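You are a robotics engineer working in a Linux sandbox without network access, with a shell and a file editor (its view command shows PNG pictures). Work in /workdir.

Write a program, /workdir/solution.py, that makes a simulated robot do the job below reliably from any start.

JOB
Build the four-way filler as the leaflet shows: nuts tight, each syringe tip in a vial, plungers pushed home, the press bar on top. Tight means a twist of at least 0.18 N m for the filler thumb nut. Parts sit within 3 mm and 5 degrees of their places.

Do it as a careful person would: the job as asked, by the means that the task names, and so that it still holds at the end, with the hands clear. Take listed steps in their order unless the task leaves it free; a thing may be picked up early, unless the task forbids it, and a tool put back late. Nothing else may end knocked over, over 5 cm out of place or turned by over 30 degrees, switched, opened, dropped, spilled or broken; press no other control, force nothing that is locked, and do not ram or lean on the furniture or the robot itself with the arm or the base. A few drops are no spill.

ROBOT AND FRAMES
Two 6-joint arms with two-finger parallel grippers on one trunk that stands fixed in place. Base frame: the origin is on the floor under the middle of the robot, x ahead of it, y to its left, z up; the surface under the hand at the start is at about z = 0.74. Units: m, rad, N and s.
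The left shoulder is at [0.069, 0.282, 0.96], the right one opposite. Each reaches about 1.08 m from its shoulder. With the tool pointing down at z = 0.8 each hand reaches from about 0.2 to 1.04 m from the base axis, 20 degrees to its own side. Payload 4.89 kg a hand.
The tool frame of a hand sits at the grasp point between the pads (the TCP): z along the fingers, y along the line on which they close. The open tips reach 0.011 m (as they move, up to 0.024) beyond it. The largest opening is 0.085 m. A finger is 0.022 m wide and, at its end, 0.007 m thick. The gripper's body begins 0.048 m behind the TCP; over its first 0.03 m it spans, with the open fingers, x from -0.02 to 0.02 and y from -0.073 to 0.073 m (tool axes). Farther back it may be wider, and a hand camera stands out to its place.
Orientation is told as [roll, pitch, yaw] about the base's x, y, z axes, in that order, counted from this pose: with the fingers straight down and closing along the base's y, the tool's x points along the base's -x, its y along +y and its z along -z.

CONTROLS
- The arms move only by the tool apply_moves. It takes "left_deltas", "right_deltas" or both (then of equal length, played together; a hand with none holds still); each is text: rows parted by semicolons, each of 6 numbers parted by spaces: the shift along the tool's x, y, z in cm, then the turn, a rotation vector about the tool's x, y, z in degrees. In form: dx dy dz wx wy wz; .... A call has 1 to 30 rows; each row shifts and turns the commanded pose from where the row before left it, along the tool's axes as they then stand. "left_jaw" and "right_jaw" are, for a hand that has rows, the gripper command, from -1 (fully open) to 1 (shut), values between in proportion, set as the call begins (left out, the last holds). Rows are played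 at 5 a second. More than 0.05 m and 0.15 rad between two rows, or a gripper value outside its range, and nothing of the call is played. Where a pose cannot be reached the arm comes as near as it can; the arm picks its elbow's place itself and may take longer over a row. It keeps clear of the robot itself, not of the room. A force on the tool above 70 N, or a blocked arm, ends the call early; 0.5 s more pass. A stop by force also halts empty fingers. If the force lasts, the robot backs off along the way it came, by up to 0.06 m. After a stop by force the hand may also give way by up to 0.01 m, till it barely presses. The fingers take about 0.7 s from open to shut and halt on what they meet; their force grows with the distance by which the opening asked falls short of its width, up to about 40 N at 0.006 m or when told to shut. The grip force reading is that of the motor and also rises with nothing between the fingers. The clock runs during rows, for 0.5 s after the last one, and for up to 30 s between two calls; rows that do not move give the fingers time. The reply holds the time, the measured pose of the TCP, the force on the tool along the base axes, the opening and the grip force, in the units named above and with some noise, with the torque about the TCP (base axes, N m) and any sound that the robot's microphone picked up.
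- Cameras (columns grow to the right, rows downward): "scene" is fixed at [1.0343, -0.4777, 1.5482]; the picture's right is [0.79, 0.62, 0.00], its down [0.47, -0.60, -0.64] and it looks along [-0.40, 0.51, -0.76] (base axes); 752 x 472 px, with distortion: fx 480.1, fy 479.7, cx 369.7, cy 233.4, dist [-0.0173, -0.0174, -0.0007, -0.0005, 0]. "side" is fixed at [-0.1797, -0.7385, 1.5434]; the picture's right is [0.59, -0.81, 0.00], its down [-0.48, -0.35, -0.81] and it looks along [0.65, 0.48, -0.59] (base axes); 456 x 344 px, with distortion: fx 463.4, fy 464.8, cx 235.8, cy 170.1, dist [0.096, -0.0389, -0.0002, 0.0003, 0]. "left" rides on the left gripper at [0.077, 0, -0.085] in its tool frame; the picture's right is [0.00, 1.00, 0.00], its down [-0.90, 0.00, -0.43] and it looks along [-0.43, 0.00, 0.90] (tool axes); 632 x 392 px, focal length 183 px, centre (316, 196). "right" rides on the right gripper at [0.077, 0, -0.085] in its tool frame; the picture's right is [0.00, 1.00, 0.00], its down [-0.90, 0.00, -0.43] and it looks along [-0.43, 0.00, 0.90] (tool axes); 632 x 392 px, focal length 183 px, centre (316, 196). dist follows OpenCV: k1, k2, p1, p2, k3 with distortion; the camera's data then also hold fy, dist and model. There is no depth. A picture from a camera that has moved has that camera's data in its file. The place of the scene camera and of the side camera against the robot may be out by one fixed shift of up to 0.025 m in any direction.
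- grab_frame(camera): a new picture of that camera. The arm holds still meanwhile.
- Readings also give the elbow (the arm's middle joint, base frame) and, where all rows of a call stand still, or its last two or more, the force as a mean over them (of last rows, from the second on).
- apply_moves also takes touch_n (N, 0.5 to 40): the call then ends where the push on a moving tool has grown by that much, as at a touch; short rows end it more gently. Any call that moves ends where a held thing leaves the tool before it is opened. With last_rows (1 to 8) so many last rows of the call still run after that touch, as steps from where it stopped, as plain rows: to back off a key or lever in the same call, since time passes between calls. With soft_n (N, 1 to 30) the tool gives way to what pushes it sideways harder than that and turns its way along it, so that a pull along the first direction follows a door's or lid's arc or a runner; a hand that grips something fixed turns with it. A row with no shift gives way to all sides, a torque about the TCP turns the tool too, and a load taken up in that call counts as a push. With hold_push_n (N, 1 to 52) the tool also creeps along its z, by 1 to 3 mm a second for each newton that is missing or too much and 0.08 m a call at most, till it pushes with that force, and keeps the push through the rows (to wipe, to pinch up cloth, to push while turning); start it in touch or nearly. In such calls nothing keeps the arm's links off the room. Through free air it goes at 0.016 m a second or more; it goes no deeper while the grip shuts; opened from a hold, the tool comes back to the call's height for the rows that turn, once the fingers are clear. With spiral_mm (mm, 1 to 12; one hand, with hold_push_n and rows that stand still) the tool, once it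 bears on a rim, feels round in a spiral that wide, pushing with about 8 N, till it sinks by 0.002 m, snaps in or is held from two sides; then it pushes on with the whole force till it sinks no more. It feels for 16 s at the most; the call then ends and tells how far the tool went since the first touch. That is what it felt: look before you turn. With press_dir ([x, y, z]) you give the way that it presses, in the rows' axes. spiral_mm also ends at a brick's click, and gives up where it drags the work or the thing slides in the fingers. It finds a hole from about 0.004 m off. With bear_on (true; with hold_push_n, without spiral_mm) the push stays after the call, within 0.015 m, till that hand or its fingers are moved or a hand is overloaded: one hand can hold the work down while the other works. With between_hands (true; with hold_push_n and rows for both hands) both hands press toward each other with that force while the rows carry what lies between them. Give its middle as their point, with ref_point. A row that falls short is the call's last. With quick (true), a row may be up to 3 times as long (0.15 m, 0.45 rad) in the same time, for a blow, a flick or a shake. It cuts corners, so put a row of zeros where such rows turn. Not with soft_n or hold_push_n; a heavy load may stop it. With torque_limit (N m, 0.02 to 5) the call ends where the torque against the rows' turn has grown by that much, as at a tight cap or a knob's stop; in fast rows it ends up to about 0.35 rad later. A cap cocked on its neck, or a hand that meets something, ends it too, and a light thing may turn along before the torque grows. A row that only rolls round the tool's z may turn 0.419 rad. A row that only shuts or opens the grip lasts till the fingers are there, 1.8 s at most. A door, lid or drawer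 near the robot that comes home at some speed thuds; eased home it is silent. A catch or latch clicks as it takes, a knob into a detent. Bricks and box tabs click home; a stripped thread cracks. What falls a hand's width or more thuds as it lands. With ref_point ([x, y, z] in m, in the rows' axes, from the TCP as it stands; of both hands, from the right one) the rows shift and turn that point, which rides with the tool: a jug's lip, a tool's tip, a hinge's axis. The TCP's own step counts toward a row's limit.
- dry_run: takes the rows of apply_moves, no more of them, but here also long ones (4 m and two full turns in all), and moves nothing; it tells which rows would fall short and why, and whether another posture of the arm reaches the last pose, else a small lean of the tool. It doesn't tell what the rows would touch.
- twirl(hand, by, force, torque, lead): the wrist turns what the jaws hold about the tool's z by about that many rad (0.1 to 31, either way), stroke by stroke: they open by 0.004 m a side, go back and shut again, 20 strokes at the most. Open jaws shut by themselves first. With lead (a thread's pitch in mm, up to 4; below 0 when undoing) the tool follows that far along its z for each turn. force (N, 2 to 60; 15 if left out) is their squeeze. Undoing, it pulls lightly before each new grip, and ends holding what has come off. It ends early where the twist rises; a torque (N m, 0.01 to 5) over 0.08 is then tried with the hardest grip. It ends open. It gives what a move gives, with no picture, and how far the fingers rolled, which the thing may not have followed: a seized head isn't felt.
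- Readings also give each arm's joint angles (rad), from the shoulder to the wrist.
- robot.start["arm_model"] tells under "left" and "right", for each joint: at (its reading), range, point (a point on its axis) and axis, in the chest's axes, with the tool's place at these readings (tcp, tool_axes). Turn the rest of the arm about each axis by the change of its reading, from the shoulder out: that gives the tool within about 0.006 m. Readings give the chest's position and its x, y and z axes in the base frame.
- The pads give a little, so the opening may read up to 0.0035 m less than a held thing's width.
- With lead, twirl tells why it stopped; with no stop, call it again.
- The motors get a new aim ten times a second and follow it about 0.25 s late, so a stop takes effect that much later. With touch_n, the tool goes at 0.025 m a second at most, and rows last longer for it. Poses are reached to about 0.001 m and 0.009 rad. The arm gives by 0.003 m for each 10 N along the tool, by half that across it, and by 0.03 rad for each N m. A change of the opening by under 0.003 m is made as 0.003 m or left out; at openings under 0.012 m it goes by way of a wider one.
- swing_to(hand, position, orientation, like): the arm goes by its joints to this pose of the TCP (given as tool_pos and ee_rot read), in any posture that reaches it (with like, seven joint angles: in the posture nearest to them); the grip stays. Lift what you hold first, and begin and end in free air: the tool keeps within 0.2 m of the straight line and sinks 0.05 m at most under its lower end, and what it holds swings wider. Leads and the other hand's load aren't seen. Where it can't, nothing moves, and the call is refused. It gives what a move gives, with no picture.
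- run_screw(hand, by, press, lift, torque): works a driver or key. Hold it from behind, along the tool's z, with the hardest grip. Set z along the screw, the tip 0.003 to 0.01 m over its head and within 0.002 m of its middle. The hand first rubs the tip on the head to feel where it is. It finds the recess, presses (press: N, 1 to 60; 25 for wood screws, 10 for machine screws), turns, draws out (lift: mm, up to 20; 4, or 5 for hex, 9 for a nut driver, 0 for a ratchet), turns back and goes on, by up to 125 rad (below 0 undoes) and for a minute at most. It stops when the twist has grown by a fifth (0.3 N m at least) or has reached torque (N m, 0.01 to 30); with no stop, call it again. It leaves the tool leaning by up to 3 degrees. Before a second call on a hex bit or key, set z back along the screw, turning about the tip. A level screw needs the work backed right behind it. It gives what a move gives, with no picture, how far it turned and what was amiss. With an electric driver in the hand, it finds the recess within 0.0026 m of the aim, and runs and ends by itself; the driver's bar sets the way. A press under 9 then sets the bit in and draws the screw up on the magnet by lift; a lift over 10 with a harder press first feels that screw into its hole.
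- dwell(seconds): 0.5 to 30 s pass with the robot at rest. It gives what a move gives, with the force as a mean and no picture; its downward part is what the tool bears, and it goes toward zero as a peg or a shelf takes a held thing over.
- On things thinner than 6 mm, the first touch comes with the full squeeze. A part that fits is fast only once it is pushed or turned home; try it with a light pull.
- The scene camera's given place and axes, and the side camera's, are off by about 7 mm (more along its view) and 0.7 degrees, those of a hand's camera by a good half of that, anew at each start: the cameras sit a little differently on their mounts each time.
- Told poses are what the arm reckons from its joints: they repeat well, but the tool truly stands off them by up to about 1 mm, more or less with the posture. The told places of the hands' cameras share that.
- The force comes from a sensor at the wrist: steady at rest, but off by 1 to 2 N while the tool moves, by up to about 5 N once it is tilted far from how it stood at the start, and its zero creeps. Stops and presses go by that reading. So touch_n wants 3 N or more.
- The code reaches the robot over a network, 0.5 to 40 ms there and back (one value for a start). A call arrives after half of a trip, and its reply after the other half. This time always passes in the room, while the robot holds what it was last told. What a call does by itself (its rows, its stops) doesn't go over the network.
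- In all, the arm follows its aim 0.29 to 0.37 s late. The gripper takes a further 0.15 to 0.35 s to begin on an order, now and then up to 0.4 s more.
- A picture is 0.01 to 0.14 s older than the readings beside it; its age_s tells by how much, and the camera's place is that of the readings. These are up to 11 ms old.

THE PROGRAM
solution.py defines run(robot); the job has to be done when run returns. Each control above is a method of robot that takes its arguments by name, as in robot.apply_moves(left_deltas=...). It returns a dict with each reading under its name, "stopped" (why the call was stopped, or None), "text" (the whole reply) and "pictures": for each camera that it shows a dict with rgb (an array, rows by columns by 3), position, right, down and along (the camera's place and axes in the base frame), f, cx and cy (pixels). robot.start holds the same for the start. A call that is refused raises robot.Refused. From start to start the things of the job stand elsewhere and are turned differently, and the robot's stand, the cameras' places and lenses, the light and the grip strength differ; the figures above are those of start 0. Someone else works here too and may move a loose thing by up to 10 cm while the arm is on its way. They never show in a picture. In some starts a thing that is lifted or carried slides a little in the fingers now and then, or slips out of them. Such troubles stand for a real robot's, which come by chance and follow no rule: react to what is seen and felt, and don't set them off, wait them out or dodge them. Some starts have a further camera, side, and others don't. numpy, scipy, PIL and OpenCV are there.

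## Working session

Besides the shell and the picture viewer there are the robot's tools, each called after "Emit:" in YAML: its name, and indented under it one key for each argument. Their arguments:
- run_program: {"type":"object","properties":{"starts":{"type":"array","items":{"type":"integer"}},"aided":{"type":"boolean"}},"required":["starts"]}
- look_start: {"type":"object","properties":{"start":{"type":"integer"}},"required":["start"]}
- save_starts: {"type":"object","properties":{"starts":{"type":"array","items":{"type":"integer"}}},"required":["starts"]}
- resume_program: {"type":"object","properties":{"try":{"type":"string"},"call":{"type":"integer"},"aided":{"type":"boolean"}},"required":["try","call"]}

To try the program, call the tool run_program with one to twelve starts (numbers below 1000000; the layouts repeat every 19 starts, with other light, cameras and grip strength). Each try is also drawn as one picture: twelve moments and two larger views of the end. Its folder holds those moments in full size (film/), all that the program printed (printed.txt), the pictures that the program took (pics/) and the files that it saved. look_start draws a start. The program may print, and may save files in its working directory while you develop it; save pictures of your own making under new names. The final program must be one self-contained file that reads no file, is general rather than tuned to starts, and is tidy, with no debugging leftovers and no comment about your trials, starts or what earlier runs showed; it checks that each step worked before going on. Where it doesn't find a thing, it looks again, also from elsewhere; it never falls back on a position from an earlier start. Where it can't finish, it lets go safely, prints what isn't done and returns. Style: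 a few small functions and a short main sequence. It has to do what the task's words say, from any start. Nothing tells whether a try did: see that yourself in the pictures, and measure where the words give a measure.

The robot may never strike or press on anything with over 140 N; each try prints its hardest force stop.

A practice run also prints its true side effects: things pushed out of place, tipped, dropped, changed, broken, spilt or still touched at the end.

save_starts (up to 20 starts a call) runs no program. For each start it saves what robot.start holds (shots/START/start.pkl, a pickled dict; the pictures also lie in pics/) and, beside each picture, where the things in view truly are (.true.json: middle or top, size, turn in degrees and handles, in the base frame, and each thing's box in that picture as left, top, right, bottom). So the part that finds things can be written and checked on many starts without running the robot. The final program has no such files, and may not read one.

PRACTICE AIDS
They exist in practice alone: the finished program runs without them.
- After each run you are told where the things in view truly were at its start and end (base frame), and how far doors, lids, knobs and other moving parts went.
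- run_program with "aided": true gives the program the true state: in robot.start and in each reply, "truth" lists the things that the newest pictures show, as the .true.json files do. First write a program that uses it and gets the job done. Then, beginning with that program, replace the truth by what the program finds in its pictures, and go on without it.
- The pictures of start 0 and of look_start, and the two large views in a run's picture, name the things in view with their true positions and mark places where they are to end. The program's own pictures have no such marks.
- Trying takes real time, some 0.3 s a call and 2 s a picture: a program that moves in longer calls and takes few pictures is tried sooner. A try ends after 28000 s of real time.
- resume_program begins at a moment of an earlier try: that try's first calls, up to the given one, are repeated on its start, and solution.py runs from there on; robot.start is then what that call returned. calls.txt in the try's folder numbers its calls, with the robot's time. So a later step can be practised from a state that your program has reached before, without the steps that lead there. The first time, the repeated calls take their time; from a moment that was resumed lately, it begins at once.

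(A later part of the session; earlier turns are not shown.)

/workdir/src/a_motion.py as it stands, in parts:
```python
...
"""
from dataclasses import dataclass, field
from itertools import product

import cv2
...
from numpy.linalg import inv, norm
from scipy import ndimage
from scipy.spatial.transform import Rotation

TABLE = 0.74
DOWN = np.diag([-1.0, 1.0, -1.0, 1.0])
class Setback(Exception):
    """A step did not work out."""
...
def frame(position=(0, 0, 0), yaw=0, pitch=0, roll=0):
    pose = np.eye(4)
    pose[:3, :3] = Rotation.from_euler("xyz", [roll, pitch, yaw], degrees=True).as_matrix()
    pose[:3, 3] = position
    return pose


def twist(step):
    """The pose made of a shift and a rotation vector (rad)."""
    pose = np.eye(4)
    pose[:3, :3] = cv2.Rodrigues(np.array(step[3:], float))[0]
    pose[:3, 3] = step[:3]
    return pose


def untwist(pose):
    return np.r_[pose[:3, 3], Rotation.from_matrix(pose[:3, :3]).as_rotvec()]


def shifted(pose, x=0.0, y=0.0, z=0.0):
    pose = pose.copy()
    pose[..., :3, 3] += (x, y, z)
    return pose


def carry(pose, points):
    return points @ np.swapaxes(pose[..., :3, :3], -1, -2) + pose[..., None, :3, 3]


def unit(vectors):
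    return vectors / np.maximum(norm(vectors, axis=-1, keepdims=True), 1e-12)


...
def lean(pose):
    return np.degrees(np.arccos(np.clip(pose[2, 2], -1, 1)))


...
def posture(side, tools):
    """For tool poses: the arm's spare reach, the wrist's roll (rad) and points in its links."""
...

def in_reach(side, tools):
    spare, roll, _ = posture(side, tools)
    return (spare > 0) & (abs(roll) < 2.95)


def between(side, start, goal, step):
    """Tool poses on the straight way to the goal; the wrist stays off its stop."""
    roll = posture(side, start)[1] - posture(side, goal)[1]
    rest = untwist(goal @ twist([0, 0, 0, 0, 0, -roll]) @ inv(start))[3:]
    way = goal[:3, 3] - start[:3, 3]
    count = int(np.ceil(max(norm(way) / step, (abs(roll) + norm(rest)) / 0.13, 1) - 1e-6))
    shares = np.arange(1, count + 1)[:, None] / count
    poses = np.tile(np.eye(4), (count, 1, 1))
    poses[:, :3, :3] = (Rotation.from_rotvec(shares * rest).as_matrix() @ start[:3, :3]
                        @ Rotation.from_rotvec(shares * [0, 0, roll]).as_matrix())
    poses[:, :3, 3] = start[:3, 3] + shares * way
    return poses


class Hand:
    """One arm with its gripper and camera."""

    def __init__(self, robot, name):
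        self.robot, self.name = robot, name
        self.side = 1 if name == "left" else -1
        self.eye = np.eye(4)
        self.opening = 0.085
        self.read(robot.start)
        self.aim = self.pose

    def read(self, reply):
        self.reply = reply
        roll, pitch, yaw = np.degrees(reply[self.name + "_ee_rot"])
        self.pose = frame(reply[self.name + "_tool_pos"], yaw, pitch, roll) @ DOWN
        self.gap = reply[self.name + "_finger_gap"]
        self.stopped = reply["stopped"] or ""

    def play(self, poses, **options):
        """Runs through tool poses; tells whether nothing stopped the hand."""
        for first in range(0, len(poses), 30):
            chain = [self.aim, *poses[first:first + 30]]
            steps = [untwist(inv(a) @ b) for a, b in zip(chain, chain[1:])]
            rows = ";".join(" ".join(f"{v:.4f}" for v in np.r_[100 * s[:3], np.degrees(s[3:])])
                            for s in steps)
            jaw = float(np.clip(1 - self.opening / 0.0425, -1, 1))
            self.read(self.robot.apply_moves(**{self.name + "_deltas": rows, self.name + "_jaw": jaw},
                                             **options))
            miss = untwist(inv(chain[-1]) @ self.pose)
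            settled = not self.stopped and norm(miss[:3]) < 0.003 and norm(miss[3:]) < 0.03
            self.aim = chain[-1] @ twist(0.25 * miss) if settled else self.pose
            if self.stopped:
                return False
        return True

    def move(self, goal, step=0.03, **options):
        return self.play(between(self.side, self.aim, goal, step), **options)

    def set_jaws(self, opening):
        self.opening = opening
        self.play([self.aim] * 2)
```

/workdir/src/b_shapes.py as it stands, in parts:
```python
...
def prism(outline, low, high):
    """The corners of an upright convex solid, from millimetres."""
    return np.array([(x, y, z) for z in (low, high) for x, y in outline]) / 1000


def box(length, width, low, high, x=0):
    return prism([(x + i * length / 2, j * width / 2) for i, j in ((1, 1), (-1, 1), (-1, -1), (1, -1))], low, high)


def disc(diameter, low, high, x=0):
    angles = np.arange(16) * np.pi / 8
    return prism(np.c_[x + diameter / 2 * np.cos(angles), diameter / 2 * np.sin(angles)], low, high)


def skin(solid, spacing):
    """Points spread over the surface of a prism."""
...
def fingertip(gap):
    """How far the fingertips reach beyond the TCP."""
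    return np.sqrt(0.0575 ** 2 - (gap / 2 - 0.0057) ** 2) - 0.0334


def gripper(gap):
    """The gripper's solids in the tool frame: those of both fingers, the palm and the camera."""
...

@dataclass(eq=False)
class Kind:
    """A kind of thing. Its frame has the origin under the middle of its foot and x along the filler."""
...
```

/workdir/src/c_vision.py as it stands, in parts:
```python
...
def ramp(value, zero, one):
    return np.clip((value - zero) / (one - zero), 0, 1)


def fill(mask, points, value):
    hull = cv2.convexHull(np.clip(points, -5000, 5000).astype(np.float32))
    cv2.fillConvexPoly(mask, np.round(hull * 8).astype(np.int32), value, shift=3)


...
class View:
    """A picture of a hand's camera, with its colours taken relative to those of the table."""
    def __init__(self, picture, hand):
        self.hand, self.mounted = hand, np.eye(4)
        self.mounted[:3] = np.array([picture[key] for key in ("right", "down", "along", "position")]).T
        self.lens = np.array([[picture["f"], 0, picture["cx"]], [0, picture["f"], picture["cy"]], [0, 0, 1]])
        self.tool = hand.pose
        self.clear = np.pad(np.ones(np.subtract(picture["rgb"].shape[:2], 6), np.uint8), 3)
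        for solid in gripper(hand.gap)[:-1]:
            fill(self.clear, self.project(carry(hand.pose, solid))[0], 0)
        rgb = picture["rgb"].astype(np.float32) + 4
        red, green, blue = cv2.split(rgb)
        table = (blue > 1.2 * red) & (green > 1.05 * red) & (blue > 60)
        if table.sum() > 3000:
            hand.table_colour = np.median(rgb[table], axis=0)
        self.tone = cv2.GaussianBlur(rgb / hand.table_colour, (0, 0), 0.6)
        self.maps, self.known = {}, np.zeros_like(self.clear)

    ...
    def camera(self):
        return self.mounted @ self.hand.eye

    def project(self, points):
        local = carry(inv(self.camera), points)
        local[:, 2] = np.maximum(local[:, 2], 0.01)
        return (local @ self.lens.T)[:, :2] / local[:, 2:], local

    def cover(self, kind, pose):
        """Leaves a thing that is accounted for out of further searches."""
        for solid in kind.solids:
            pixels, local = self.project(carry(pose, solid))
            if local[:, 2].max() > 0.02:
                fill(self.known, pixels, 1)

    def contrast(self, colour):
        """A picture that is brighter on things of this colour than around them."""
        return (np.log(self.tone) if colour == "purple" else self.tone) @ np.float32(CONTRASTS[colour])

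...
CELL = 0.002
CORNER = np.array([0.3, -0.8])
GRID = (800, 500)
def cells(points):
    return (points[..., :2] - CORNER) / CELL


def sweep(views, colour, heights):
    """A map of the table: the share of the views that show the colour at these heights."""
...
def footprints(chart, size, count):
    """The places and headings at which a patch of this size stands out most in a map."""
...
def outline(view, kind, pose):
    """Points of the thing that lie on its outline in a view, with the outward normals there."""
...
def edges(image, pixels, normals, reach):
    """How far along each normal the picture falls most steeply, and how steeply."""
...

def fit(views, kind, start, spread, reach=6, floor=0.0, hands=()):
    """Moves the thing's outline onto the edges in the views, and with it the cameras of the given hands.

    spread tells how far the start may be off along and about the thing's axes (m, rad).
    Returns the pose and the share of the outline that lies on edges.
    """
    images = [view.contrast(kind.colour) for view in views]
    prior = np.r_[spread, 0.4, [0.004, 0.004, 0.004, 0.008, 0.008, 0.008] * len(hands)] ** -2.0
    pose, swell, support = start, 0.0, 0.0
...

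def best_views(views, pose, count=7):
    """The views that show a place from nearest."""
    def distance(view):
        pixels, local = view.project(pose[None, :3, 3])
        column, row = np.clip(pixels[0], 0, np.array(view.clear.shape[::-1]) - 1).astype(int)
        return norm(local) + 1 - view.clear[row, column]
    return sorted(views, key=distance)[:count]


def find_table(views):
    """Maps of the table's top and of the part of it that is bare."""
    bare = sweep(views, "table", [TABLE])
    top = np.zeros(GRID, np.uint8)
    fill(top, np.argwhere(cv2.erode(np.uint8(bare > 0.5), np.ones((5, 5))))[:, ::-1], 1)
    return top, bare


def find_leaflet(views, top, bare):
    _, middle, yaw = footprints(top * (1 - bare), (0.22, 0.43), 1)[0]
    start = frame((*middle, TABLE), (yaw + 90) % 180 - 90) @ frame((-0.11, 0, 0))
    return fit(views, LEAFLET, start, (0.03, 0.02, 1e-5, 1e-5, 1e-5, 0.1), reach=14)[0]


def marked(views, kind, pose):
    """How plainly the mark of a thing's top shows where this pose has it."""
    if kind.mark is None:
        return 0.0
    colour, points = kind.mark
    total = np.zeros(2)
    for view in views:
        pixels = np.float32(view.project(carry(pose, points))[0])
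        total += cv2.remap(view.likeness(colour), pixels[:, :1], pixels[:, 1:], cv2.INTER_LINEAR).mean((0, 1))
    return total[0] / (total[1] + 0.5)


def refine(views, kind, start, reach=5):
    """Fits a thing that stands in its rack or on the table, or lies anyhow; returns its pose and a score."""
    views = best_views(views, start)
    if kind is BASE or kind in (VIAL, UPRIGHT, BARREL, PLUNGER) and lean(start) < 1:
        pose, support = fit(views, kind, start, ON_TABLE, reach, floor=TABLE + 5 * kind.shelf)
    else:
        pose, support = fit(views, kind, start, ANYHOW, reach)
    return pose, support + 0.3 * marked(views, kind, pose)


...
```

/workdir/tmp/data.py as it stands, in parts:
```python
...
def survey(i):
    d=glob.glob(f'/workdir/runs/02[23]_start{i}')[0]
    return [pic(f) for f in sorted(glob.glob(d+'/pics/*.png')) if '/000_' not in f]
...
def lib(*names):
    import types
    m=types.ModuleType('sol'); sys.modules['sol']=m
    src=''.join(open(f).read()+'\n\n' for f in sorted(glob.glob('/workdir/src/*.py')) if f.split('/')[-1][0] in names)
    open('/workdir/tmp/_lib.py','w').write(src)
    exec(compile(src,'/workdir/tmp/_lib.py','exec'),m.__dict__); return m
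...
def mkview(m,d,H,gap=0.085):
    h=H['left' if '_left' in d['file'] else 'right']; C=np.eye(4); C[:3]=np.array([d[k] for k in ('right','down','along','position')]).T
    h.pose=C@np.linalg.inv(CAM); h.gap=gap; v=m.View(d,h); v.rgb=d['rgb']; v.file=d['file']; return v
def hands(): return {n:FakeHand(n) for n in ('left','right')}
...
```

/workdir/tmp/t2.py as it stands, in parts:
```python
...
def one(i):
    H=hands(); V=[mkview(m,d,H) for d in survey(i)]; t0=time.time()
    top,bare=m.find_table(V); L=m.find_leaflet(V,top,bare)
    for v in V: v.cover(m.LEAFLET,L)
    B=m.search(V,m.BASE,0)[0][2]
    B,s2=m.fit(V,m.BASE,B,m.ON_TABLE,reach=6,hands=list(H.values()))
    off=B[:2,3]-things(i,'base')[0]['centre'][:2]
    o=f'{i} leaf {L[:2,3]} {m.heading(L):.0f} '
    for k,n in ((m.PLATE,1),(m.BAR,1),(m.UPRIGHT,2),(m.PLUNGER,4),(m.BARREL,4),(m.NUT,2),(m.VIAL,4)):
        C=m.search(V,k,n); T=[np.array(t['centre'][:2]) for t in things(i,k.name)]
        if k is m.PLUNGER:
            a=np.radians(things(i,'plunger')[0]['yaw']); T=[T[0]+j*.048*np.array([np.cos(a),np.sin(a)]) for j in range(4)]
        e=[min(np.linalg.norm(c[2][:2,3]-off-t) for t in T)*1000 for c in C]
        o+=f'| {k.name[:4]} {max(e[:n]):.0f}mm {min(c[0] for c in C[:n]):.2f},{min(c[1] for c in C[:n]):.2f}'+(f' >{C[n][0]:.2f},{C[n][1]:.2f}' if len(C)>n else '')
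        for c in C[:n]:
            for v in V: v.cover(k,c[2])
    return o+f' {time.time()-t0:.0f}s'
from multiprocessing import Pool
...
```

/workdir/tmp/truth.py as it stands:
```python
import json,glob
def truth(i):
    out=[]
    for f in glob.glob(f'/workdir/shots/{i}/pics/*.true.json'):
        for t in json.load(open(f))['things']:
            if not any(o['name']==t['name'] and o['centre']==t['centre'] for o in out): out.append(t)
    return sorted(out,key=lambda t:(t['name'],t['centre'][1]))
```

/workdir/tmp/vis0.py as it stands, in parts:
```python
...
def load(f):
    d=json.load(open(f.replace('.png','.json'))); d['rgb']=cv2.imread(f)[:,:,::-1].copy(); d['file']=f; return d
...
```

View /workdir/tmp/a.png

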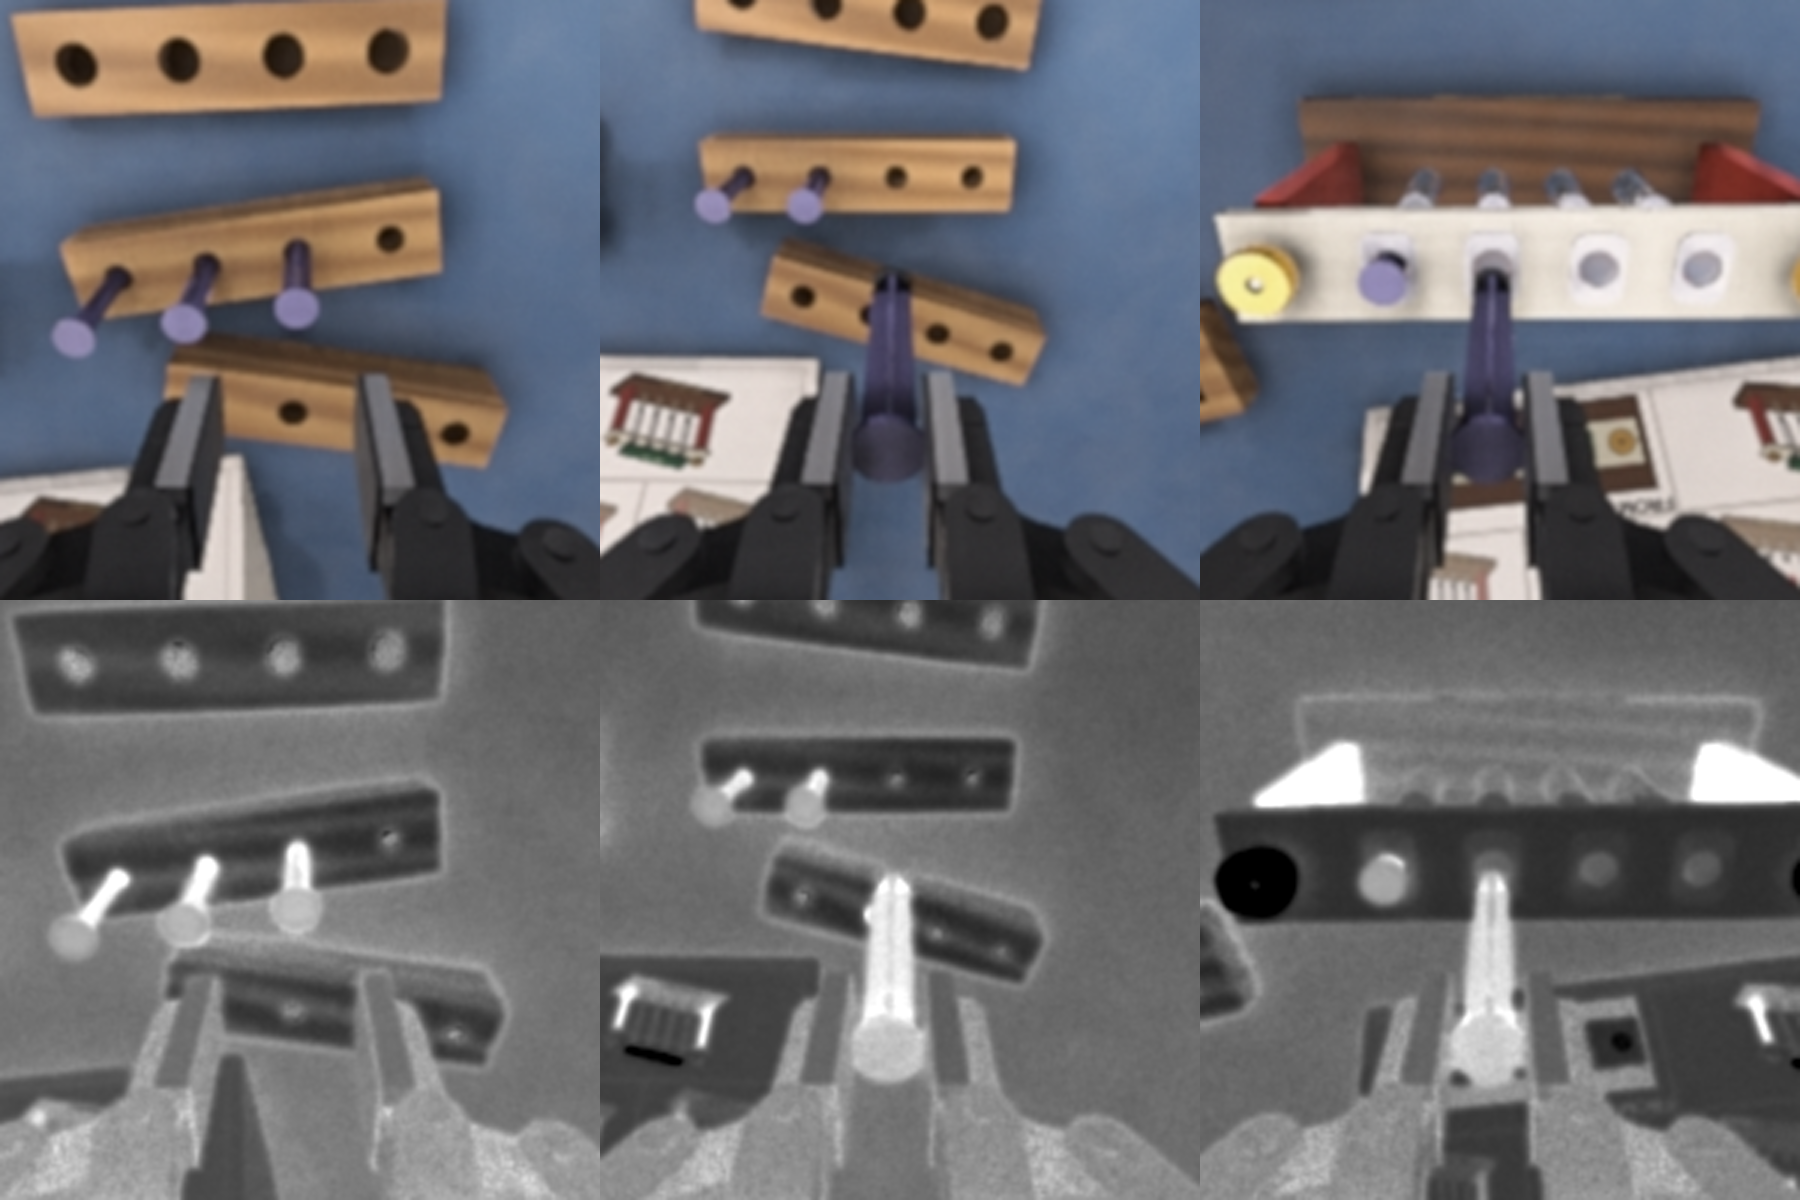

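```bash
cd /workdir; python3 - <<'E'
s=open('src/a_motion.py').read()
s=s.replace("from dataclasses import dataclass, field\n","from dataclasses import dataclass, field\nfrom functools import lru_cache\n")
s=s.replace("from scipy import ndimage\n","from scipy import ndimage\nfrom scipy.sparse.csgraph import shortest_path\n")
s=s.replace("count = int(np.ceil(max(norm(way) / step, (abs(roll) + norm(rest)) / 0.13, 1) - 1e-6))","count = int(np.ceil(max(norm(way) / step, (abs(roll) + norm(rest)) / (4 * step), 1) - 1e-6))")
a=s.index("def in_reach"); b=s.index("def between")
s=s[:a]+'''def overreach(side, tools):
    """How far tool poses lie beyond the arm's reach or the wrist's stop."""
    spare, roll, _ = posture(side, tools)
    return np.maximum(np.maximum(-spare, 0.1 * (abs(roll) - 2.95)), 0)


'''+s[b:]
a=s.index("class Hand:")
s=s[:a]+'''class Hand:
    """One arm with its gripper and camera."""

    def __init__(self, robot, name):
        self.robot, self.name = robot, name
        self.side = 1 if name == "left" else -1
        self.home = frame((0.4, 0.55 * self.side, 1.08)) @ DOWN
        self.eye = np.eye(4)                # correction of the camera's told place
        self.table_colour = np.float32([100, 120, 145])
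        self.opening = 0.085
        self.load = self.hold = None        # the thing in the fingers and its pose in the tool frame
        self.read(robot.start)

    def read(self, reply):
        roll, pitch, yaw = np.degrees(reply[self.name + "_ee_rot"])
        self.aim = self.pose = frame(reply[self.name + "_tool_pos"], yaw, pitch, roll) @ DOWN
        self.gap = reply[self.name + "_finger_gap"]
        self.stopped = reply["stopped"] or ""

    def play(self, poses, **feel):
        """Runs through tool poses; tells whether it got through without a touch."""
        for first in range(0, len(poses), 30):
            chain = [self.aim, *poses[first:first + 30]]
            steps = [untwist(inv(a) @ b) for a, b in zip(chain, chain[1:])]
            rows = ";".join(" ".join(f"{v:.4f}" for v in np.r_[100 * s[:3], np.degrees(s[3:])]) for s in steps)
            jaw = float(np.clip(1 - self.opening / 0.0425, -1, 1))
            self.read(self.robot.apply_moves(**{self.name + "_deltas": rows, self.name + "_jaw": jaw}, **feel))
            if self.load and ("left the tool" in self.stopped or self.gap < 0.004):
                name, self.load = self.load.kind.name, None
                raise Setback(f"the {name} slipped out of the fingers")
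            if self.stopped and not feel:
                raise Setback(f"the {self.name} arm was stopped: {self.stopped}")
            if self.stopped:
                return False
            miss = untwist(inv(chain[-1]) @ self.pose)
            if norm(miss[:3]) < 0.003 and norm(miss[3:]) < 0.03:
                self.aim = chain[-1] @ twist(0.25 * miss)
        return True

    def path(self, *stops, step=0.035):
        chain = [self.aim, *stops]
        return np.concatenate([between(self.side, a, b, step) for a, b in zip(chain, chain[1:])])

    def move(self, *stops, step=0.035, **feel):
        return self.play(self.path(*stops, step=step), **feel)

    def lower(self, goal, force, slow=0.006):
        """Goes down to the goal, slowly at the end, unless it touches something first."""
        near = shifted(goal, z=np.clip(self.aim[2, 3] - goal[2, 3], 0, slow))
        return self.play([*self.path(near, step=0.004), *between(self.side, near, goal, 0.001)], touch_n=force)

    def set_jaws(self, opening):
        self.opening = opening
        self.play([self.aim] * 2)

    def look(self):
        return View(self.robot.grab_frame(camera=self.name)["pictures"][self.name], self)
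'''
open('src/a_motion.py','w').write(s)

s=open('src/b_shapes.py').read()
a=s.index("@dataclass(eq=False)\nclass Kind")
s=s[:a]+'''def pinch(width, z, x=0, yaw=0, roll=0):
    """A place to hold a thing, from millimetres: the pads close along the y axis of this frame."""
    return frame((x / 1000, 0, z / 1000), yaw, roll=roll), width / 1000


@dataclass(eq=False)
class Kind:
    """A kind of thing. Its frame has the origin under the middle of its foot and x along the filler."""
    name: str
    colour: str
    solids: list                                # its shape, as far as it has that colour
    extras: list = field(default_factory=list)  # the rest of its shape
    holes: list = field(default_factory=list)
    mark: tuple = None                          # colour and points of what tells its top
    turns: int = 2                              # headings in which it is the same
    shelf: float = 0.0                          # height over the table at which it stands when supplied
    falls: tuple = ()                           # (pitch, roll) of the other ways in which it can lie
    rests: tuple = ()                           # (pitch, roll) in which it may be set down for a new grip
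    pinches: tuple = ()
    bite: float = 0.008                         # how far the fingertips should go beyond a pinch
    places: tuple = (0,)                        # its seats along the base (mm)
    level: float = 0.0                          # height of its foot in the seat
    entry: float = 0.0                          # depth of the seat
    play: float = 0.001                         # how far beside the seat it still finds in

    @property
    def points(self):
        return np.vstack(self.solids + self.extras)


@dataclass(eq=False)
class Thing:
    kind: Kind
    pose: np.ndarray
    seat: np.ndarray = None                     # its pose on the base, once it is mounted

    @property
    def middle(self):
        return carry(self.pose, self.kind.solids[0]).mean(0)


ROW = (-60, -20, 20, 60)
ENDS = (-105, 105)
LEAFLET = Kind("leaflet", "white", [prism([(0, 2), (152, 266), (154, 266), (2, 2)], -214, 214)[:, [0, 2, 1]]])
BASE = Kind("base", "walnut", [box(260, 96, 0, 22)],
            holes=[disc(19.2, 22, 22, x) for x in ROW] + [box(13, 51, 22, 22, x) for x in ENDS],
            pinches=(pinch(18.5, 19.5, 120.7, 90), pinch(18.5, 19.5, 120.7, -90)), bite=0.003)
VIAL = Kind("vial", "glass", [disc(18, 0, 54), disc(14, 54, 66)], mark=("glass", disc(10, 56, 64)), turns=24,
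            falls=((90, 0),), rests=((0, 0), (90, 0)), pinches=(pinch(18, 38),), bite=0.016,
            places=ROW, level=0.006, entry=0.016, play=0.0007)
UPRIGHT = Kind("upright", "red", [box(12, 50, 0, 135)], [disc(6, 135, 157)], mark=("white", disc(1, 142, 152)),
               shelf=0.006, falls=((90, 0), (0, 90)), rests=((0, 0), (90, 0)),
               pinches=(pinch(12, 120, yaw=90), pinch(50, 120)), bite=0.016,
               places=ENDS, level=0.006, entry=0.016, play=0.0005)
PLATE = Kind("plate", "white", [box(244, 44, 0, 8)], holes=[disc(15.5, 8, 8, x) for x in ROW],
             shelf=0.016, rests=((0, 0),), pinches=(pinch(44, 4), pinch(44, 4, 20)),
             level=0.141, entry=0.022, play=0.0008)
NUT = Kind("nut", "brass", [disc(26, 8, 16), disc(14, 0, 8)], turns=24,
           falls=((90, 0), (180, 0)), rests=((0, 0), (90, 0), (180, 0)), pinches=(pinch(26, 12),),
           places=ENDS, level=0.155, entry=0.008, play=0.0013)
BARREL = Kind("barrel", "white", [disc(14, 10, 84), box(21, 29, 84, 86), disc(4, 0, 10)],
              shelf=0.006, falls=((90, 0), (0, 90)), rests=((90, 0), (0, 90)),
              pinches=(pinch(21, 85, yaw=90), pinch(29, 85)), places=ROW, level=0.065, entry=0.074, play=0.0008)
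PLUNGER = Kind("plunger", "purple", [disc(10, 0, 87), disc(18, 87, 89.5)], turns=24,
               shelf=0.006, falls=((90, 0),), rests=((90, 0),), pinches=(pinch(18, 88),), bite=0.016,
               places=ROW, level=0.0755, entry=0.0755, play=0.0012)
BAR = Kind("bar", "green", [box(156, 30, 0, 18)], mark=("white", box(30, 1, 18, 18)),
           shelf=0.008, falls=((0, 90), (0, 180)), rests=((0, 0), (0, 90), (0, 180), (90, 0)),
           pinches=(pinch(30, 9), pinch(30, 9, 35), pinch(18, 9, 35, roll=90), pinch(18, 9, 35, roll=-90)),
           level=0.16, entry=0.005, play=0.0007)
PARTS = (VIAL, UPRIGHT, PLATE, NUT, BARREL, PLUNGER, BAR)
'''
s=s.replace('''@dataclass(eq=False)
class Kind''','''@dataclass(eq=False)
class Kind''')
s=s.replace('''def pinch(''','''def resting(kind, pitch, roll):
    """The pose of a thing that lies so tilted with its middle over the origin."""
    pose = frame(pitch=pitch, roll=roll)
    corners = carry(pose, kind.points)
    return shifted(pose, *-carry(pose, kind.solids[0]).mean(0)[:2], -corners[:, 2].min())


def pinch(''')
open('src/b_shapes.py','w').write(s)

s=open('src/c_vision.py').read()
s=s.replace("        self.tool = hand.pose\n","")
s=s.replace('''        for solid in kind.solids:
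            pixels, local = self.project(carry(pose, solid))''','''        for solid in kind.solids + kind.extras:
            pixels, local = self.project(carry(pose, solid))''')
a=s.index("def fit("); b=s.index("def best_views")
s=s[:a]+'''def fit(views, kind, start, spread, axes=None, reach=6, floor=0.0, hands=()):
    """Moves the thing's outline onto the edges in the views, and with it the cameras of the given hands.

    spread tells how far the start may be off along and about the axes (m, rad).
    Returns the pose and the share of the outline that lies on edges.
    """
    images = [view.contrast(kind.colour) for view in views]
    prior = np.r_[spread, 0.4, [0.004, 0.004, 0.004, 0.008, 0.008, 0.008] * len(hands)] ** -2.0
    first = axes = frame(Thing(kind, start).middle) if axes is None else axes
    inner, pose, swell, support = inv(axes) @ start, start, 0.0, 0.0
    for width in np.maximum(reach * 0.75 ** np.arange(10), 2):
        slopes, misses, strengths = [], [], []
        for view, image in zip(views, images):
            points, normals, pixels, local = outline(view, kind, pose)
            above = carry(pose, points)[:, 2] >= floor
            if above.sum() < 4:
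                continue
            points, normals, pixels, local = points[above], normals[above], pixels[above], local[above]
            miss, strength = edges(image, pixels, normals, width)
            push = np.c_[normals, -(normals * local[:, :2]).sum(1) / local[:, 2]] * view.lens[0, 0] / local[:, 2:]
            own = push @ (inv(view.camera) @ axes)[:3, :3]
            eyes = [-np.c_[push, np.cross(local, push)] * (view.hand is hand) for hand in hands]
            slopes.append(np.hstack([own, np.cross(carry(inner, points), own), np.ones((len(own), 1)), *eyes]))
            misses.append(miss - swell)
            strengths.append(strength)
        if not slopes:
            return start, 0.0
        slopes, misses, strengths = np.vstack(slopes), np.concatenate(misses), np.concatenate(strengths)
        trust = ramp(strengths, 0.03, 0.12)
        state = np.r_[untwist(inv(first) @ axes), swell, np.ravel([untwist(hand.eye) for hand in hands])]
        step = np.zeros(len(state))
        for _ in range(4):
            weighted = slopes.T * trust / (0.3 + ((misses - slopes @ step) / (0.35 * width)) ** 2)
            step = np.linalg.solve(weighted @ slopes + np.diag(prior), weighted @ misses - prior * state)
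        axes, swell = axes @ twist(step[:6]), swell + step[6]
        pose = axes @ inner
        for hand, change in zip(hands, step[7:].reshape(-1, 6)):
            hand.eye = hand.eye @ twist(change)
        support = np.mean(trust * (abs(misses - slopes @ step) < 1))
    return pose, support


LEVEL = (0.01, 0.01, 1e-5, 1e-5, 1e-5, 0.1)
ANYHOW = (0.01, 0.01, 0.01, 0.2, 0.2, 0.2)
IN_HAND = (0.001, 0.0002, 0.001, 0.002, 0.03, 0.002)
IN_SEAT = (0.001, 0.001, 0.005, 0.03, 0.03, 0.03)


'''+s[b:]
a=s.index("def find_leaflet"); b=s.index("def marked")
s=s[:a]+'''def find_leaflet(views, top, bare):
    _, middle, yaw = footprints(top * (1 - bare), (0.22, 0.43), 1)[0]
    start = frame((*middle, TABLE), (yaw + 90) % 180 - 90) @ frame((-0.11, 0, 0))
    return Thing(LEAFLET, fit(views, LEAFLET, start, (0.03, 0.02, 1e-5, 1e-5, 1e-5, 0.1), reach=14)[0])


def find_racks(views):
    """A height map of the wooden racks."""
    heights = np.full(GRID, TABLE, np.float32)
    for z in TABLE + np.arange(0.004, 0.033, 0.007):
        heights[cv2.morphologyEx(sweep(views, "wood", [z]), cv2.MORPH_OPEN, np.ones((3, 3))) > 0.7] = z + 0.002
    return heights


'''+s[b:]
a=s.index("def refine(")
s=s[:a]+'''def standing(kind, pose):
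    """Whether a thing stands so that only its place and heading are unknown."""
    return kind in (BASE, VIAL, UPRIGHT, BARREL, PLUNGER) and lean(pose) < 1


def refine(views, kind, start, level=False):
    """Fits a thing that stands in its rack or on the table, or lies anyhow; returns its pose and a score."""
    views = best_views(views, start)
    pose, support = fit(views, kind, start, LEVEL if level or standing(kind, start) else ANYHOW, reach=5,
                        floor=(TABLE + 5 * kind.shelf) * standing(kind, start))
    sunk = TABLE - carry(pose, kind.points)[:, 2].min()
    return pose, support + 0.3 * marked(views, kind, pose) - ramp(sunk, 0.003, 0.015)


def search(views, kind, count, fallen=False):
    """Candidates (score, thing) for things of a kind, the likeliest first."""
    found = []
    for (pitch, roll), floor in product(kind.falls, (0, 0.02)) if fallen else [((0, 0), kind.shelf)]:
        rest = resting(kind, pitch, roll)
        size = np.ptp(carry(rest, kind.solids[0]), axis=0)[:2].round(4)
        height = carry(rest, np.vstack(kind.solids))[:, 2].max()
        chart = sweep(views, kind.colour, TABLE + floor + np.linspace(0.4, 1, 4) * height)
        for strength, middle, yaw in footprints(chart, size, count + 3):
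            turns = (0, 180) if fallen else (0, 45, 90, 135) if kind is BARREL else (0,)
            tries = [refine(views, kind, frame((*middle, TABLE + floor), yaw + turn) @ rest) for turn in turns]
            pose, score = max(tries, key=lambda one: one[1])
            found.append((score + strength, Thing(kind, pose)))
    return sorted(found, key=lambda one: -one[0])
'''
open('src/c_vision.py','w').write(s)
E
cat > src/d_plan.py <<'E'
# ------------------------------------------------------------------ planning

def widened(heights, margin):
    size = 2 * round(margin / CELL) + 1
    return cv2.dilate(heights, cv2.getStructuringElement(cv2.MORPH_ELLIPSE if size < 20 else cv2.MORPH_RECT, (size, size)))


def depth(heights, points):
    """How far the deepest of each set of points lies under a height map."""
    column, row = np.moveaxis(np.clip(cells(points) + 0.5, 0, np.subtract(GRID[::-1], 1)).astype(int), -1, 0)
    return (heights[row, column] - points[..., 2]).max(-1)


@lru_cache(None)
def hand_skin(millimetres):
    *fingers, palm, camera = gripper(millimetres / 1000)
    return np.vstack([skin(solid, 0.012) for solid in fingers] + [skin(palm, 0.025), skin(camera, 0.02)])


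def thing_skin(kind):
    return np.vstack([skin(solid, 0.01) for solid in kind.solids + kind.extras])


class Relief:
    """Height maps of what stands on the table, with margins for the fingers, for travel and for the arm."""

    def __init__(self, things, racks):
        slices = []
        for thing in things:
            for solid in thing.kind.solids + thing.kind.extras:
                points = carry(thing.pose, skin(solid, np.ptp(solid, axis=0).max() / 16))
                levels = np.linspace(points[:, 2].min(), points[:, 2].max(), 13)
                slices += [(high, cells(points[points[:, 2] >= low])) for low, high in zip(levels, levels[1:])]
        self.hard = np.full(GRID, TABLE, np.float32)
        for z, points in sorted(slices, key=lambda one: one[0]):
            fill(self.hard, points, max(z, TABLE))
        self.all = np.maximum(self.hard, racks)
        self.soft = [(4, self.all), (2, widened(self.all, 0.004)), (1, widened(self.all, 0.01))]
        self.travel = np.maximum(widened(self.all, 0.016), TABLE + 0.035) + 0.012
        self.links = widened(self.hard, 0.05) + 0.065

    def rate(self, side, tools, gap, rise, slack=0.0):
        """The cost of tool poses that are entered from above, and how far each has to stop short."""
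        costs, short = np.full(len(tools), np.inf), np.zeros(len(tools))
        tilt, skew = np.degrees(np.arccos(np.clip(-tools[:, 2, 2], -1, 1))), abs(tools[:, 2, 1])
        open_ = np.flatnonzero((tilt < 62) & (skew < 0.45))
        open_ = open_[overreach(side, tools[open_]) + overreach(side, shifted(tools[open_], z=rise)) == 0]
        open_ = open_[depth(self.hard, carry(tools[open_], gripper(gap)[0])) < slack]
        spare, roll, links = posture(side, shifted(tools[open_], z=rise))
        points = carry(tools[open_], hand_skin(round(1000 * gap)))
        lift = np.maximum(depth(self.hard, points) + 0.001, 0)
        cost = (tilt[open_] / 22) ** 2 + (skew[open_] / 0.2) ** 2 + 60 * lift + ramp(spare, 0.015, 0) + ramp(abs(roll), 2.4, 3)
        for weight, heights in self.soft:
            cost += weight * np.sqrt(ramp(depth(heights, points) - lift, 0, 0.012))
        costs[open_] = np.where((lift <= slack) & (depth(self.links, links) + rise < 0), cost, np.inf)
        short[open_] = lift
        return costs, short

    def clear(self, hand, tools):
        """The tool poses, each raised till the hand and its load are well over everything."""
        points = [hand_skin(round(1000 * hand.gap))]
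        points += [carry(hand.hold, thing_skin(hand.load.kind)) if hand.load else hand_skin(round(1000 * hand.opening))]
        lift = np.maximum(depth(self.travel, carry(tools, np.vstack(points))), depth(self.links, posture(hand.side, tools)[2]))
        tools = tools.copy()
        tools[:, 2, 3] += np.maximum(lift, 0)
        return tools

    def route(self, hand, goal):
        """Stops on a way over everything, from above the hand's pose to above the goal."""
        def drawn_in(pose, by):
            return shifted(pose, *by * unit(np.array([0.06, 0.3 * hand.side]) - pose[:2, 3]))

        ways = []
        for leave, arrive in product((0, 0.08, 0.16), repeat=2):
            stops = [drawn_in(hand.aim, leave), drawn_in(goal, arrive), goal]
            way = self.clear(hand, hand.path(*stops, step=0.011))
            z = ndimage.maximum_filter1d(way[:, 2, 3], 5)
            way[:, 2, 3] = np.minimum(np.maximum.accumulate(z), np.maximum.accumulate(z[::-1])[::-1])
            ways.append((30 * overreach(hand.side, way).max() + way[:, 2, 3].max() + 0.002 * len(way), way))
        way = min(ways, key=lambda one: one[0])[1]
        above = self.clear(hand, goal[None])[0]
        return [shifted(hand.aim, z=max(way[0, 2, 3] - hand.aim[2, 3], 0))] * 2 + [*way[::3], way[-1], way[-1], above]


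@lru_cache(None)
def holds(kind):
    """The ways to hold a kind of thing: tool poses in its frame, the widths there and their costs."""
    found = []
    pads = [(0.016, 0), (0.012, 0), (0.008, 0), (0.005, 0), (0.003, 0), (0.005, 0.006), (0.005, -0.006), (0.003, 0.008), (0.003, -0.008)]
    for (rank, (place, width)), tilt, (bite, aside) in product(enumerate(kind.pinches), range(-180, 180, 15), pads):
        tool = place @ frame(pitch=tilt) @ DOWN @ frame((aside, 0, bite - fingertip(width)))
        if bite <= kind.bite and (kind is BASE or carry(inv(tool), kind.points)[:, 2].min() > -0.055):
            found.append((tool, width, min(rank, 1) * 1.5 + 1.5 * (kind.bite / bite - 1) ** 0.7 + 100 * abs(aside)))
    return [np.array(column) for column in zip(*found)]


@dataclass
class Grip:
    """How a hand takes a thing from one pose and leaves it in another."""
    hand: Hand
    width: float
    tool: np.ndarray        # in the thing's frame
    start: np.ndarray
    goal: np.ndarray
    short: float            # how far over the goal it lets go
    seated: bool


def rate_holds(relief, hand, kind, pose, seated=False):
    """For each hold of a thing in this pose: its cost, the best of its like poses, and how far it stops short."""
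    tools, widths, own = holds(kind)
    poses = np.array([pose @ frame(yaw=360 * turn / kind.turns) for turn in range(kind.turns)])
    costs, shorts = np.zeros((2, len(poses), len(tools)))
    rise, slack = (kind.entry + 0.02, kind.entry / 2) if seated else (0.04, 0)
    for width in set(widths):
        some = widths == width
        placed = (poses[:, None] @ tools[some]).reshape(-1, 4, 4)
        rated = relief.rate(hand.side, placed, width + (0.008 if seated else 0.012), rise, slack)
        costs[:, some], shorts[:, some] = np.reshape(rated, (2, len(poses), -1))
    if seated and kind is NUT:
        costs[:, tools[:, 2, 2] > -0.999] = np.inf
    best = costs.argmin(0)
    return costs.min(0) + own / 2, poses[best], shorts[best, np.arange(len(tools))]


def free_spots(relief, top, near, count):
    """Roomy places on the table, with the room around each."""
    room = cv2.distanceTransform(np.uint8((relief.all <= TABLE + 0.001) & (top > 0)), cv2.DIST_L2, 5) * CELL
    places = CORNER + CELL * np.dstack(np.meshgrid(np.arange(GRID[1]), np.arange(GRID[0])))
    reach = np.hypot(places[..., 0] - 0.06, abs(places[..., 1]) - 0.42)
    worth = np.minimum(room, 0.11) - 0.1 * norm(places - near, axis=-1) - np.maximum(reach - 0.8, 0)
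    for _ in range(count):
        best = np.unravel_index(worth.argmax(), GRID)
        yield places[best], room[best]
        worth[norm(places - places[best], axis=-1) < 0.12] = -np.inf


def plan(relief, top, hands, part, seat):
    """The grip that takes a part to its seat or, where none does well, first to a better place on the table."""
    kind = part.kind
    poses = [part.pose, seat]
    rated = [[rate_holds(relief, hand, kind, pose, pose is seat) for hand in hands] for pose in poses]

    def links():
        costs = np.array([np.concatenate([one[0] for one in both]) for both in rated])
        return np.array([(row + costs).min(1) for row in costs]), costs

    if links()[0][0, 1] > 22:
        for (spot, room), (pitch, roll) in product(free_spots(relief, top, seat[:2, 3], 3), kind.rests):
            rest = resting(kind, pitch, roll)
            if norm(carry(rest, kind.points)[:, :2], axis=1).max() < room - 0.005:
                yaws = (0,) if pitch % 180 == 0 and kind.turns > 2 else range(0, 360, 45)
                poses += [frame((*spot, TABLE), yaw) @ rest for yaw in yaws]
        rated += [[rate_holds(relief, hand, kind, pose) for hand in hands] for pose in poses[2:]]
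    steps, costs = links()
    steps += 10
    total = steps[0] + shortest_path(steps, indices=1)
    total[0] = np.inf
    goal = total.argmin()
    if np.isinf(total[goal]):
        raise Setback(f"no grip reaches the {kind.name}")
    side, hold = divmod((costs[0] + costs[goal]).argmin(), costs.shape[1] // len(hands))
    tools, widths, _ = holds(kind)
    return Grip(hands[side], widths[hold], tools[hold], rated[0][side][1][hold], rated[goal][side][1][hold],
                rated[goal][side][2][hold], goal == 1)


def shortfall(base):
    """How far the studs of a base in this pose lie beyond where an upright tool can turn their nuts."""
    tools = np.array([frame((base @ (x / 1000, 0, 0.215, 1))[:3]) @ DOWN for x in ENDS])
    return np.maximum(0.008 - np.maximum(posture(1, tools)[0], posture(-1, tools)[0]), 0).sum()


def plan_drag(relief, top, hands, base):
    """The grip on an end wall that draws the base best toward the robot."""
    tools, widths, own = holds(BASE)
    taken = widened(np.where(top, relief.all, 2 * TABLE).astype(np.float32), 0.006)
    outline_ = skin(box(260, 96, 2, 2), 0.005)
    options = []
    for end, angle, way in product((0, 180), np.radians(range(0, 360, 15)), (0.02, 0.035, 0.05, 0.07, 0.09)):
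        start = base @ frame(yaw=end)
        pivot = frame((-0.09, 0, 0))
        moves = [start @ frame((share * way * np.cos(angle), 0, 0)) @ pivot
                 @ frame(yaw=np.degrees(share * way * np.sin(angle) / 0.21)) @ inv(pivot) for share in (0.5, 1)]
        gain = shortfall(base) - shortfall(moves[1])
        if gain > 0 and depth(taken, carry(np.array(moves), outline_)).max() < 0:
            options.append((way - 5 * gain + 0.02 * (shortfall(moves[1]) > 0), start, moves[1]))
    for _, start, goal in sorted(options, key=lambda one: one[0]):
        costs = [own + sum(relief.rate(hand.side, pose @ tools, 0.024, 0.04)[0] for pose in (start, goal)) for hand in hands]
        side, hold = np.unravel_index(np.argmin(costs), np.shape(costs))
        if costs[side][hold] < 20:
            return Grip(hands[side], widths[hold], tools[hold], start, goal, 0, False)
    raise Setback("the base cannot be drawn into reach")


def viewpoints(relief, hand, point, count):
    """Tool poses from which the hand's camera sees a point closely, from several sides."""
    inward = unit(np.array([0.06, 0.42 * hand.side]) - point[:2])
    ways = list(product(range(0, 360, 30), (0, 15, 30), (0, 0.04, 0.08, 0.12)))
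    tools = relief.clear(hand, np.array([
        frame(point + (*(back * inward), 0.045)) @ twist([0, 0, 0, *np.radians(tilt) * inward[::-1] * (-1, 1), 0])
        @ frame(yaw=yaw) @ DOWN for yaw, tilt, back in ways]))
    cameras = carry(tools, np.array([[0.077, 0, -0.085]]))[:, 0]
    seen = ((point - cameras)[:, None] @ tools[:, :3, :3])[:, 0]
    distance = norm(seen, axis=1)
    central = seen @ (-0.26, 0, 0.97) / distance
    costs = distance + 0.3 * ramp(central, 0.97, 0.75) + 0.001 * np.array(ways)[:, 1] + (overreach(hand.side, tools) > 0)
    chosen = []
    for _ in range(count):
        chosen.append(costs.argmin())
        costs += 0.2 * ramp(norm(cameras - cameras[chosen[-1]], axis=1), 0.16, 0)
    return sorted((tools[i] for i in chosen if overreach(hand.side, tools[i]) == 0), key=lambda tool: posture(hand.side, tool)[1])
E
cat > tmp/t4.py <<'E'
# offline: survey -> pickle of things, racks, top
import sys,time,pickle; sys.path.insert(0,'tmp')
from data import *
m=lib('a','b','c','d'); cv2.setNumThreads(1)
def one(i):
    H=hands(); V=[mkview(m,d,H) for d in survey(i)]; t0=time.time()
    top,bare=m.find_table(V); L=m.find_leaflet(V,top,bare); T=[L]
    def cover(t):
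        for v in V: v.cover(t.kind,t.pose)
    cover(L)
    B=m.search(V,m.BASE,0)[0][1]
    B.pose,s2=m.fit(V,m.BASE,B.pose,m.LEVEL,hands=list(H.values())); cover(B); T.append(B)
    o=f'{i} '
    for k in (m.PLATE,m.BAR,m.UPRIGHT,m.PLUNGER,m.BARREL,m.NUT,m.VIAL):
        n=len(k.places)
        C=sorted(m.search(V,k,n)+m.search(V,k,n,True),key=lambda c:-c[0]); D=[]
        for c in C:
            if all(np.linalg.norm(c[1].middle-d[1].middle)>.018 for d in D): D.append(c)
        o+=f'| {k.name[:4]} {D[n-1][0]:.2f}'+''.join(f' L{m.lean(d[1].pose):.0f}' for d in D[:n] if m.lean(d[1].pose)>8)+(f'>{D[n][0]:.2f}{"f" if m.lean(D[n][1].pose)>30 else ""}' if len(D)>n else '')
        for c in D[:n]: cover(c[1]); T.append(c[1])
    racks=m.find_racks(V)
    pickle.dump(([(t.kind.name,t.pose) for t in T],racks,top),open(f'tmp/w{i}.pkl','wb'))
    return o+f' {time.time()-t0:.0f}s'
from multiprocessing import Pool
with Pool(2) as p:
    for o in p.imap(one,range(19)): print(o.replace('0.','.'),flush=True)
E
timeout 570 python3 tmp/t4.py
```

```text
0 | plat 1.60>.93| bar 1.73 L12>.28| upri 1.36>.47f| plun 1.34>.58f| barr 1.05>.60f| nut 1.26 L12>.40f| vial 1.19>.73f 37s
1 | plat 1.66>.54| bar 1.86>.34f| upri 1.44>.53f| plun 1.12>.45f| barr 1.16>.65f| nut 1.45 L11>.52f| vial 1.01>.66f 38s
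2 | plat 1.77>.39| bar 1.47 L91>.22f| upri 1.37>.56f| plun 1.33>.68f| barr 1.06>.67f| nut 1.38 L12 L18>.44f| vial 1.16>.81f 41s
3 | plat 1.73>.47| bar 1.76>.31f| upri 1.33>.51f| plun 1.08>.49f| barr 1.13>.58f| nut 1.33 L18 L12>.35f| vial .86>.47f 40s
4 | plat 1.75>.37| bar 1.94>.35| upri 1.32>.66f| plun 1.24>.43f| barr 1.08>.57f| nut 1.36 L18 L9>.36| vial 1.14>.70f 39s
5 | plat 1.67>1.05| bar 1.80>.29| upri 1.32>.68| plun 1.22>.48f| barr 1.30>.66f| nut 1.31 L8>.50f| vial 1.06>.72f 40s
6 | plat 1.69>.43f| bar 1.90>.31f| upri 1.36>.63| plun 1.18>.53f| barr 1.12>.56f| nut 1.47>.35| vial 1.23>.75f 38s
7 | plat 1.77>.41| bar 1.97>.32| upri 1.42>.57f| plun 1.23>.56f| barr 1.12>.58f| nut 1.29 L19 L11>.52f| vial .99>.63f 39s
8 | plat 1.60>.89| bar 1.62 L92>.24f| upri 1.39>.47f| plun 1.20>.44f| barr 1.23>.61f| nut 1.07 L12 L85>.51f| vial 1.14 L88 L84>1.10 38s
9 | plat 1.72>.37| bar 1.81>.21f| upri 1.51>.45f| plun 1.24>.54f| barr 1.11>.69f| nut 1.42 L172 L158>.42f| vial 1.26>.78f 38s
10 | plat 1.62>.52| bar 1.82 L12>.58f| upri 1.34>.48| plun 1.06>.39f| barr 1.11>1.02f| nut 1.47 L11 L19>.79f| vial 1.45 L96 L89 L95>1.30f 40s
11 | plat 1.70>.40| bar 1.82 L10>.28f| upri 1.43>.61| plun 1.29>.53f| barr 1.09>.64f| nut 1.28 L11 L9>.44f| vial 1.22>.58f 41s
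12 | plat 1.71>.44| bar 1.78>.33f| upri 1.34>.69f| plun 1.13>.36f| barr 1.32>.71f| nut 1.38 L10>.52f| vial 1.03>1.00f 37s
13 | plat 1.71>.37| bar 1.81>.29f| upri 1.43>.51f| plun 1.18>.52f| barr 1.01>.59f| nut 1.48 L12>.43| vial .93>.56f 36s
14 | plat 1.68>.42| bar 1.74>.26| upri 1.30>.59f| plun 1.15>.54f| barr .95>.79f| nut 1.34 L16 L176>.64f| vial 1.12>.74f 39s
15 | plat 1.63>.41| bar 1.75>.27f| upri 1.27>.46f| plun 1.13>.51f| barr .99>.68f| nut 1.40 L12 L16>.50f| vial .98>.64f 37s
16 | plat 1.70>.76| bar 1.74>.26f| upri 1.40>.53f| plun 1.11>.53f| barr 1.13>.66f| nut 1.40 L14 L11>.49f| vial 1.01>.68f 39s
17 | plat 1.69>.37| bar 1.54 L13>.37f| upri 1.31>.61f| plun 1.30>.58f| barr 1.07>.63f| nut 1.41 L8>.41f| vial 1.09>.70f 39s
18 | plat 1.69>.36| bar 1.77>.23f| upri 1.34>.62f| plun 1.12>.49f| barr .96>.60f| nut 1.30 L13 L8>.42f| vial 1.07>.79f 36s
```

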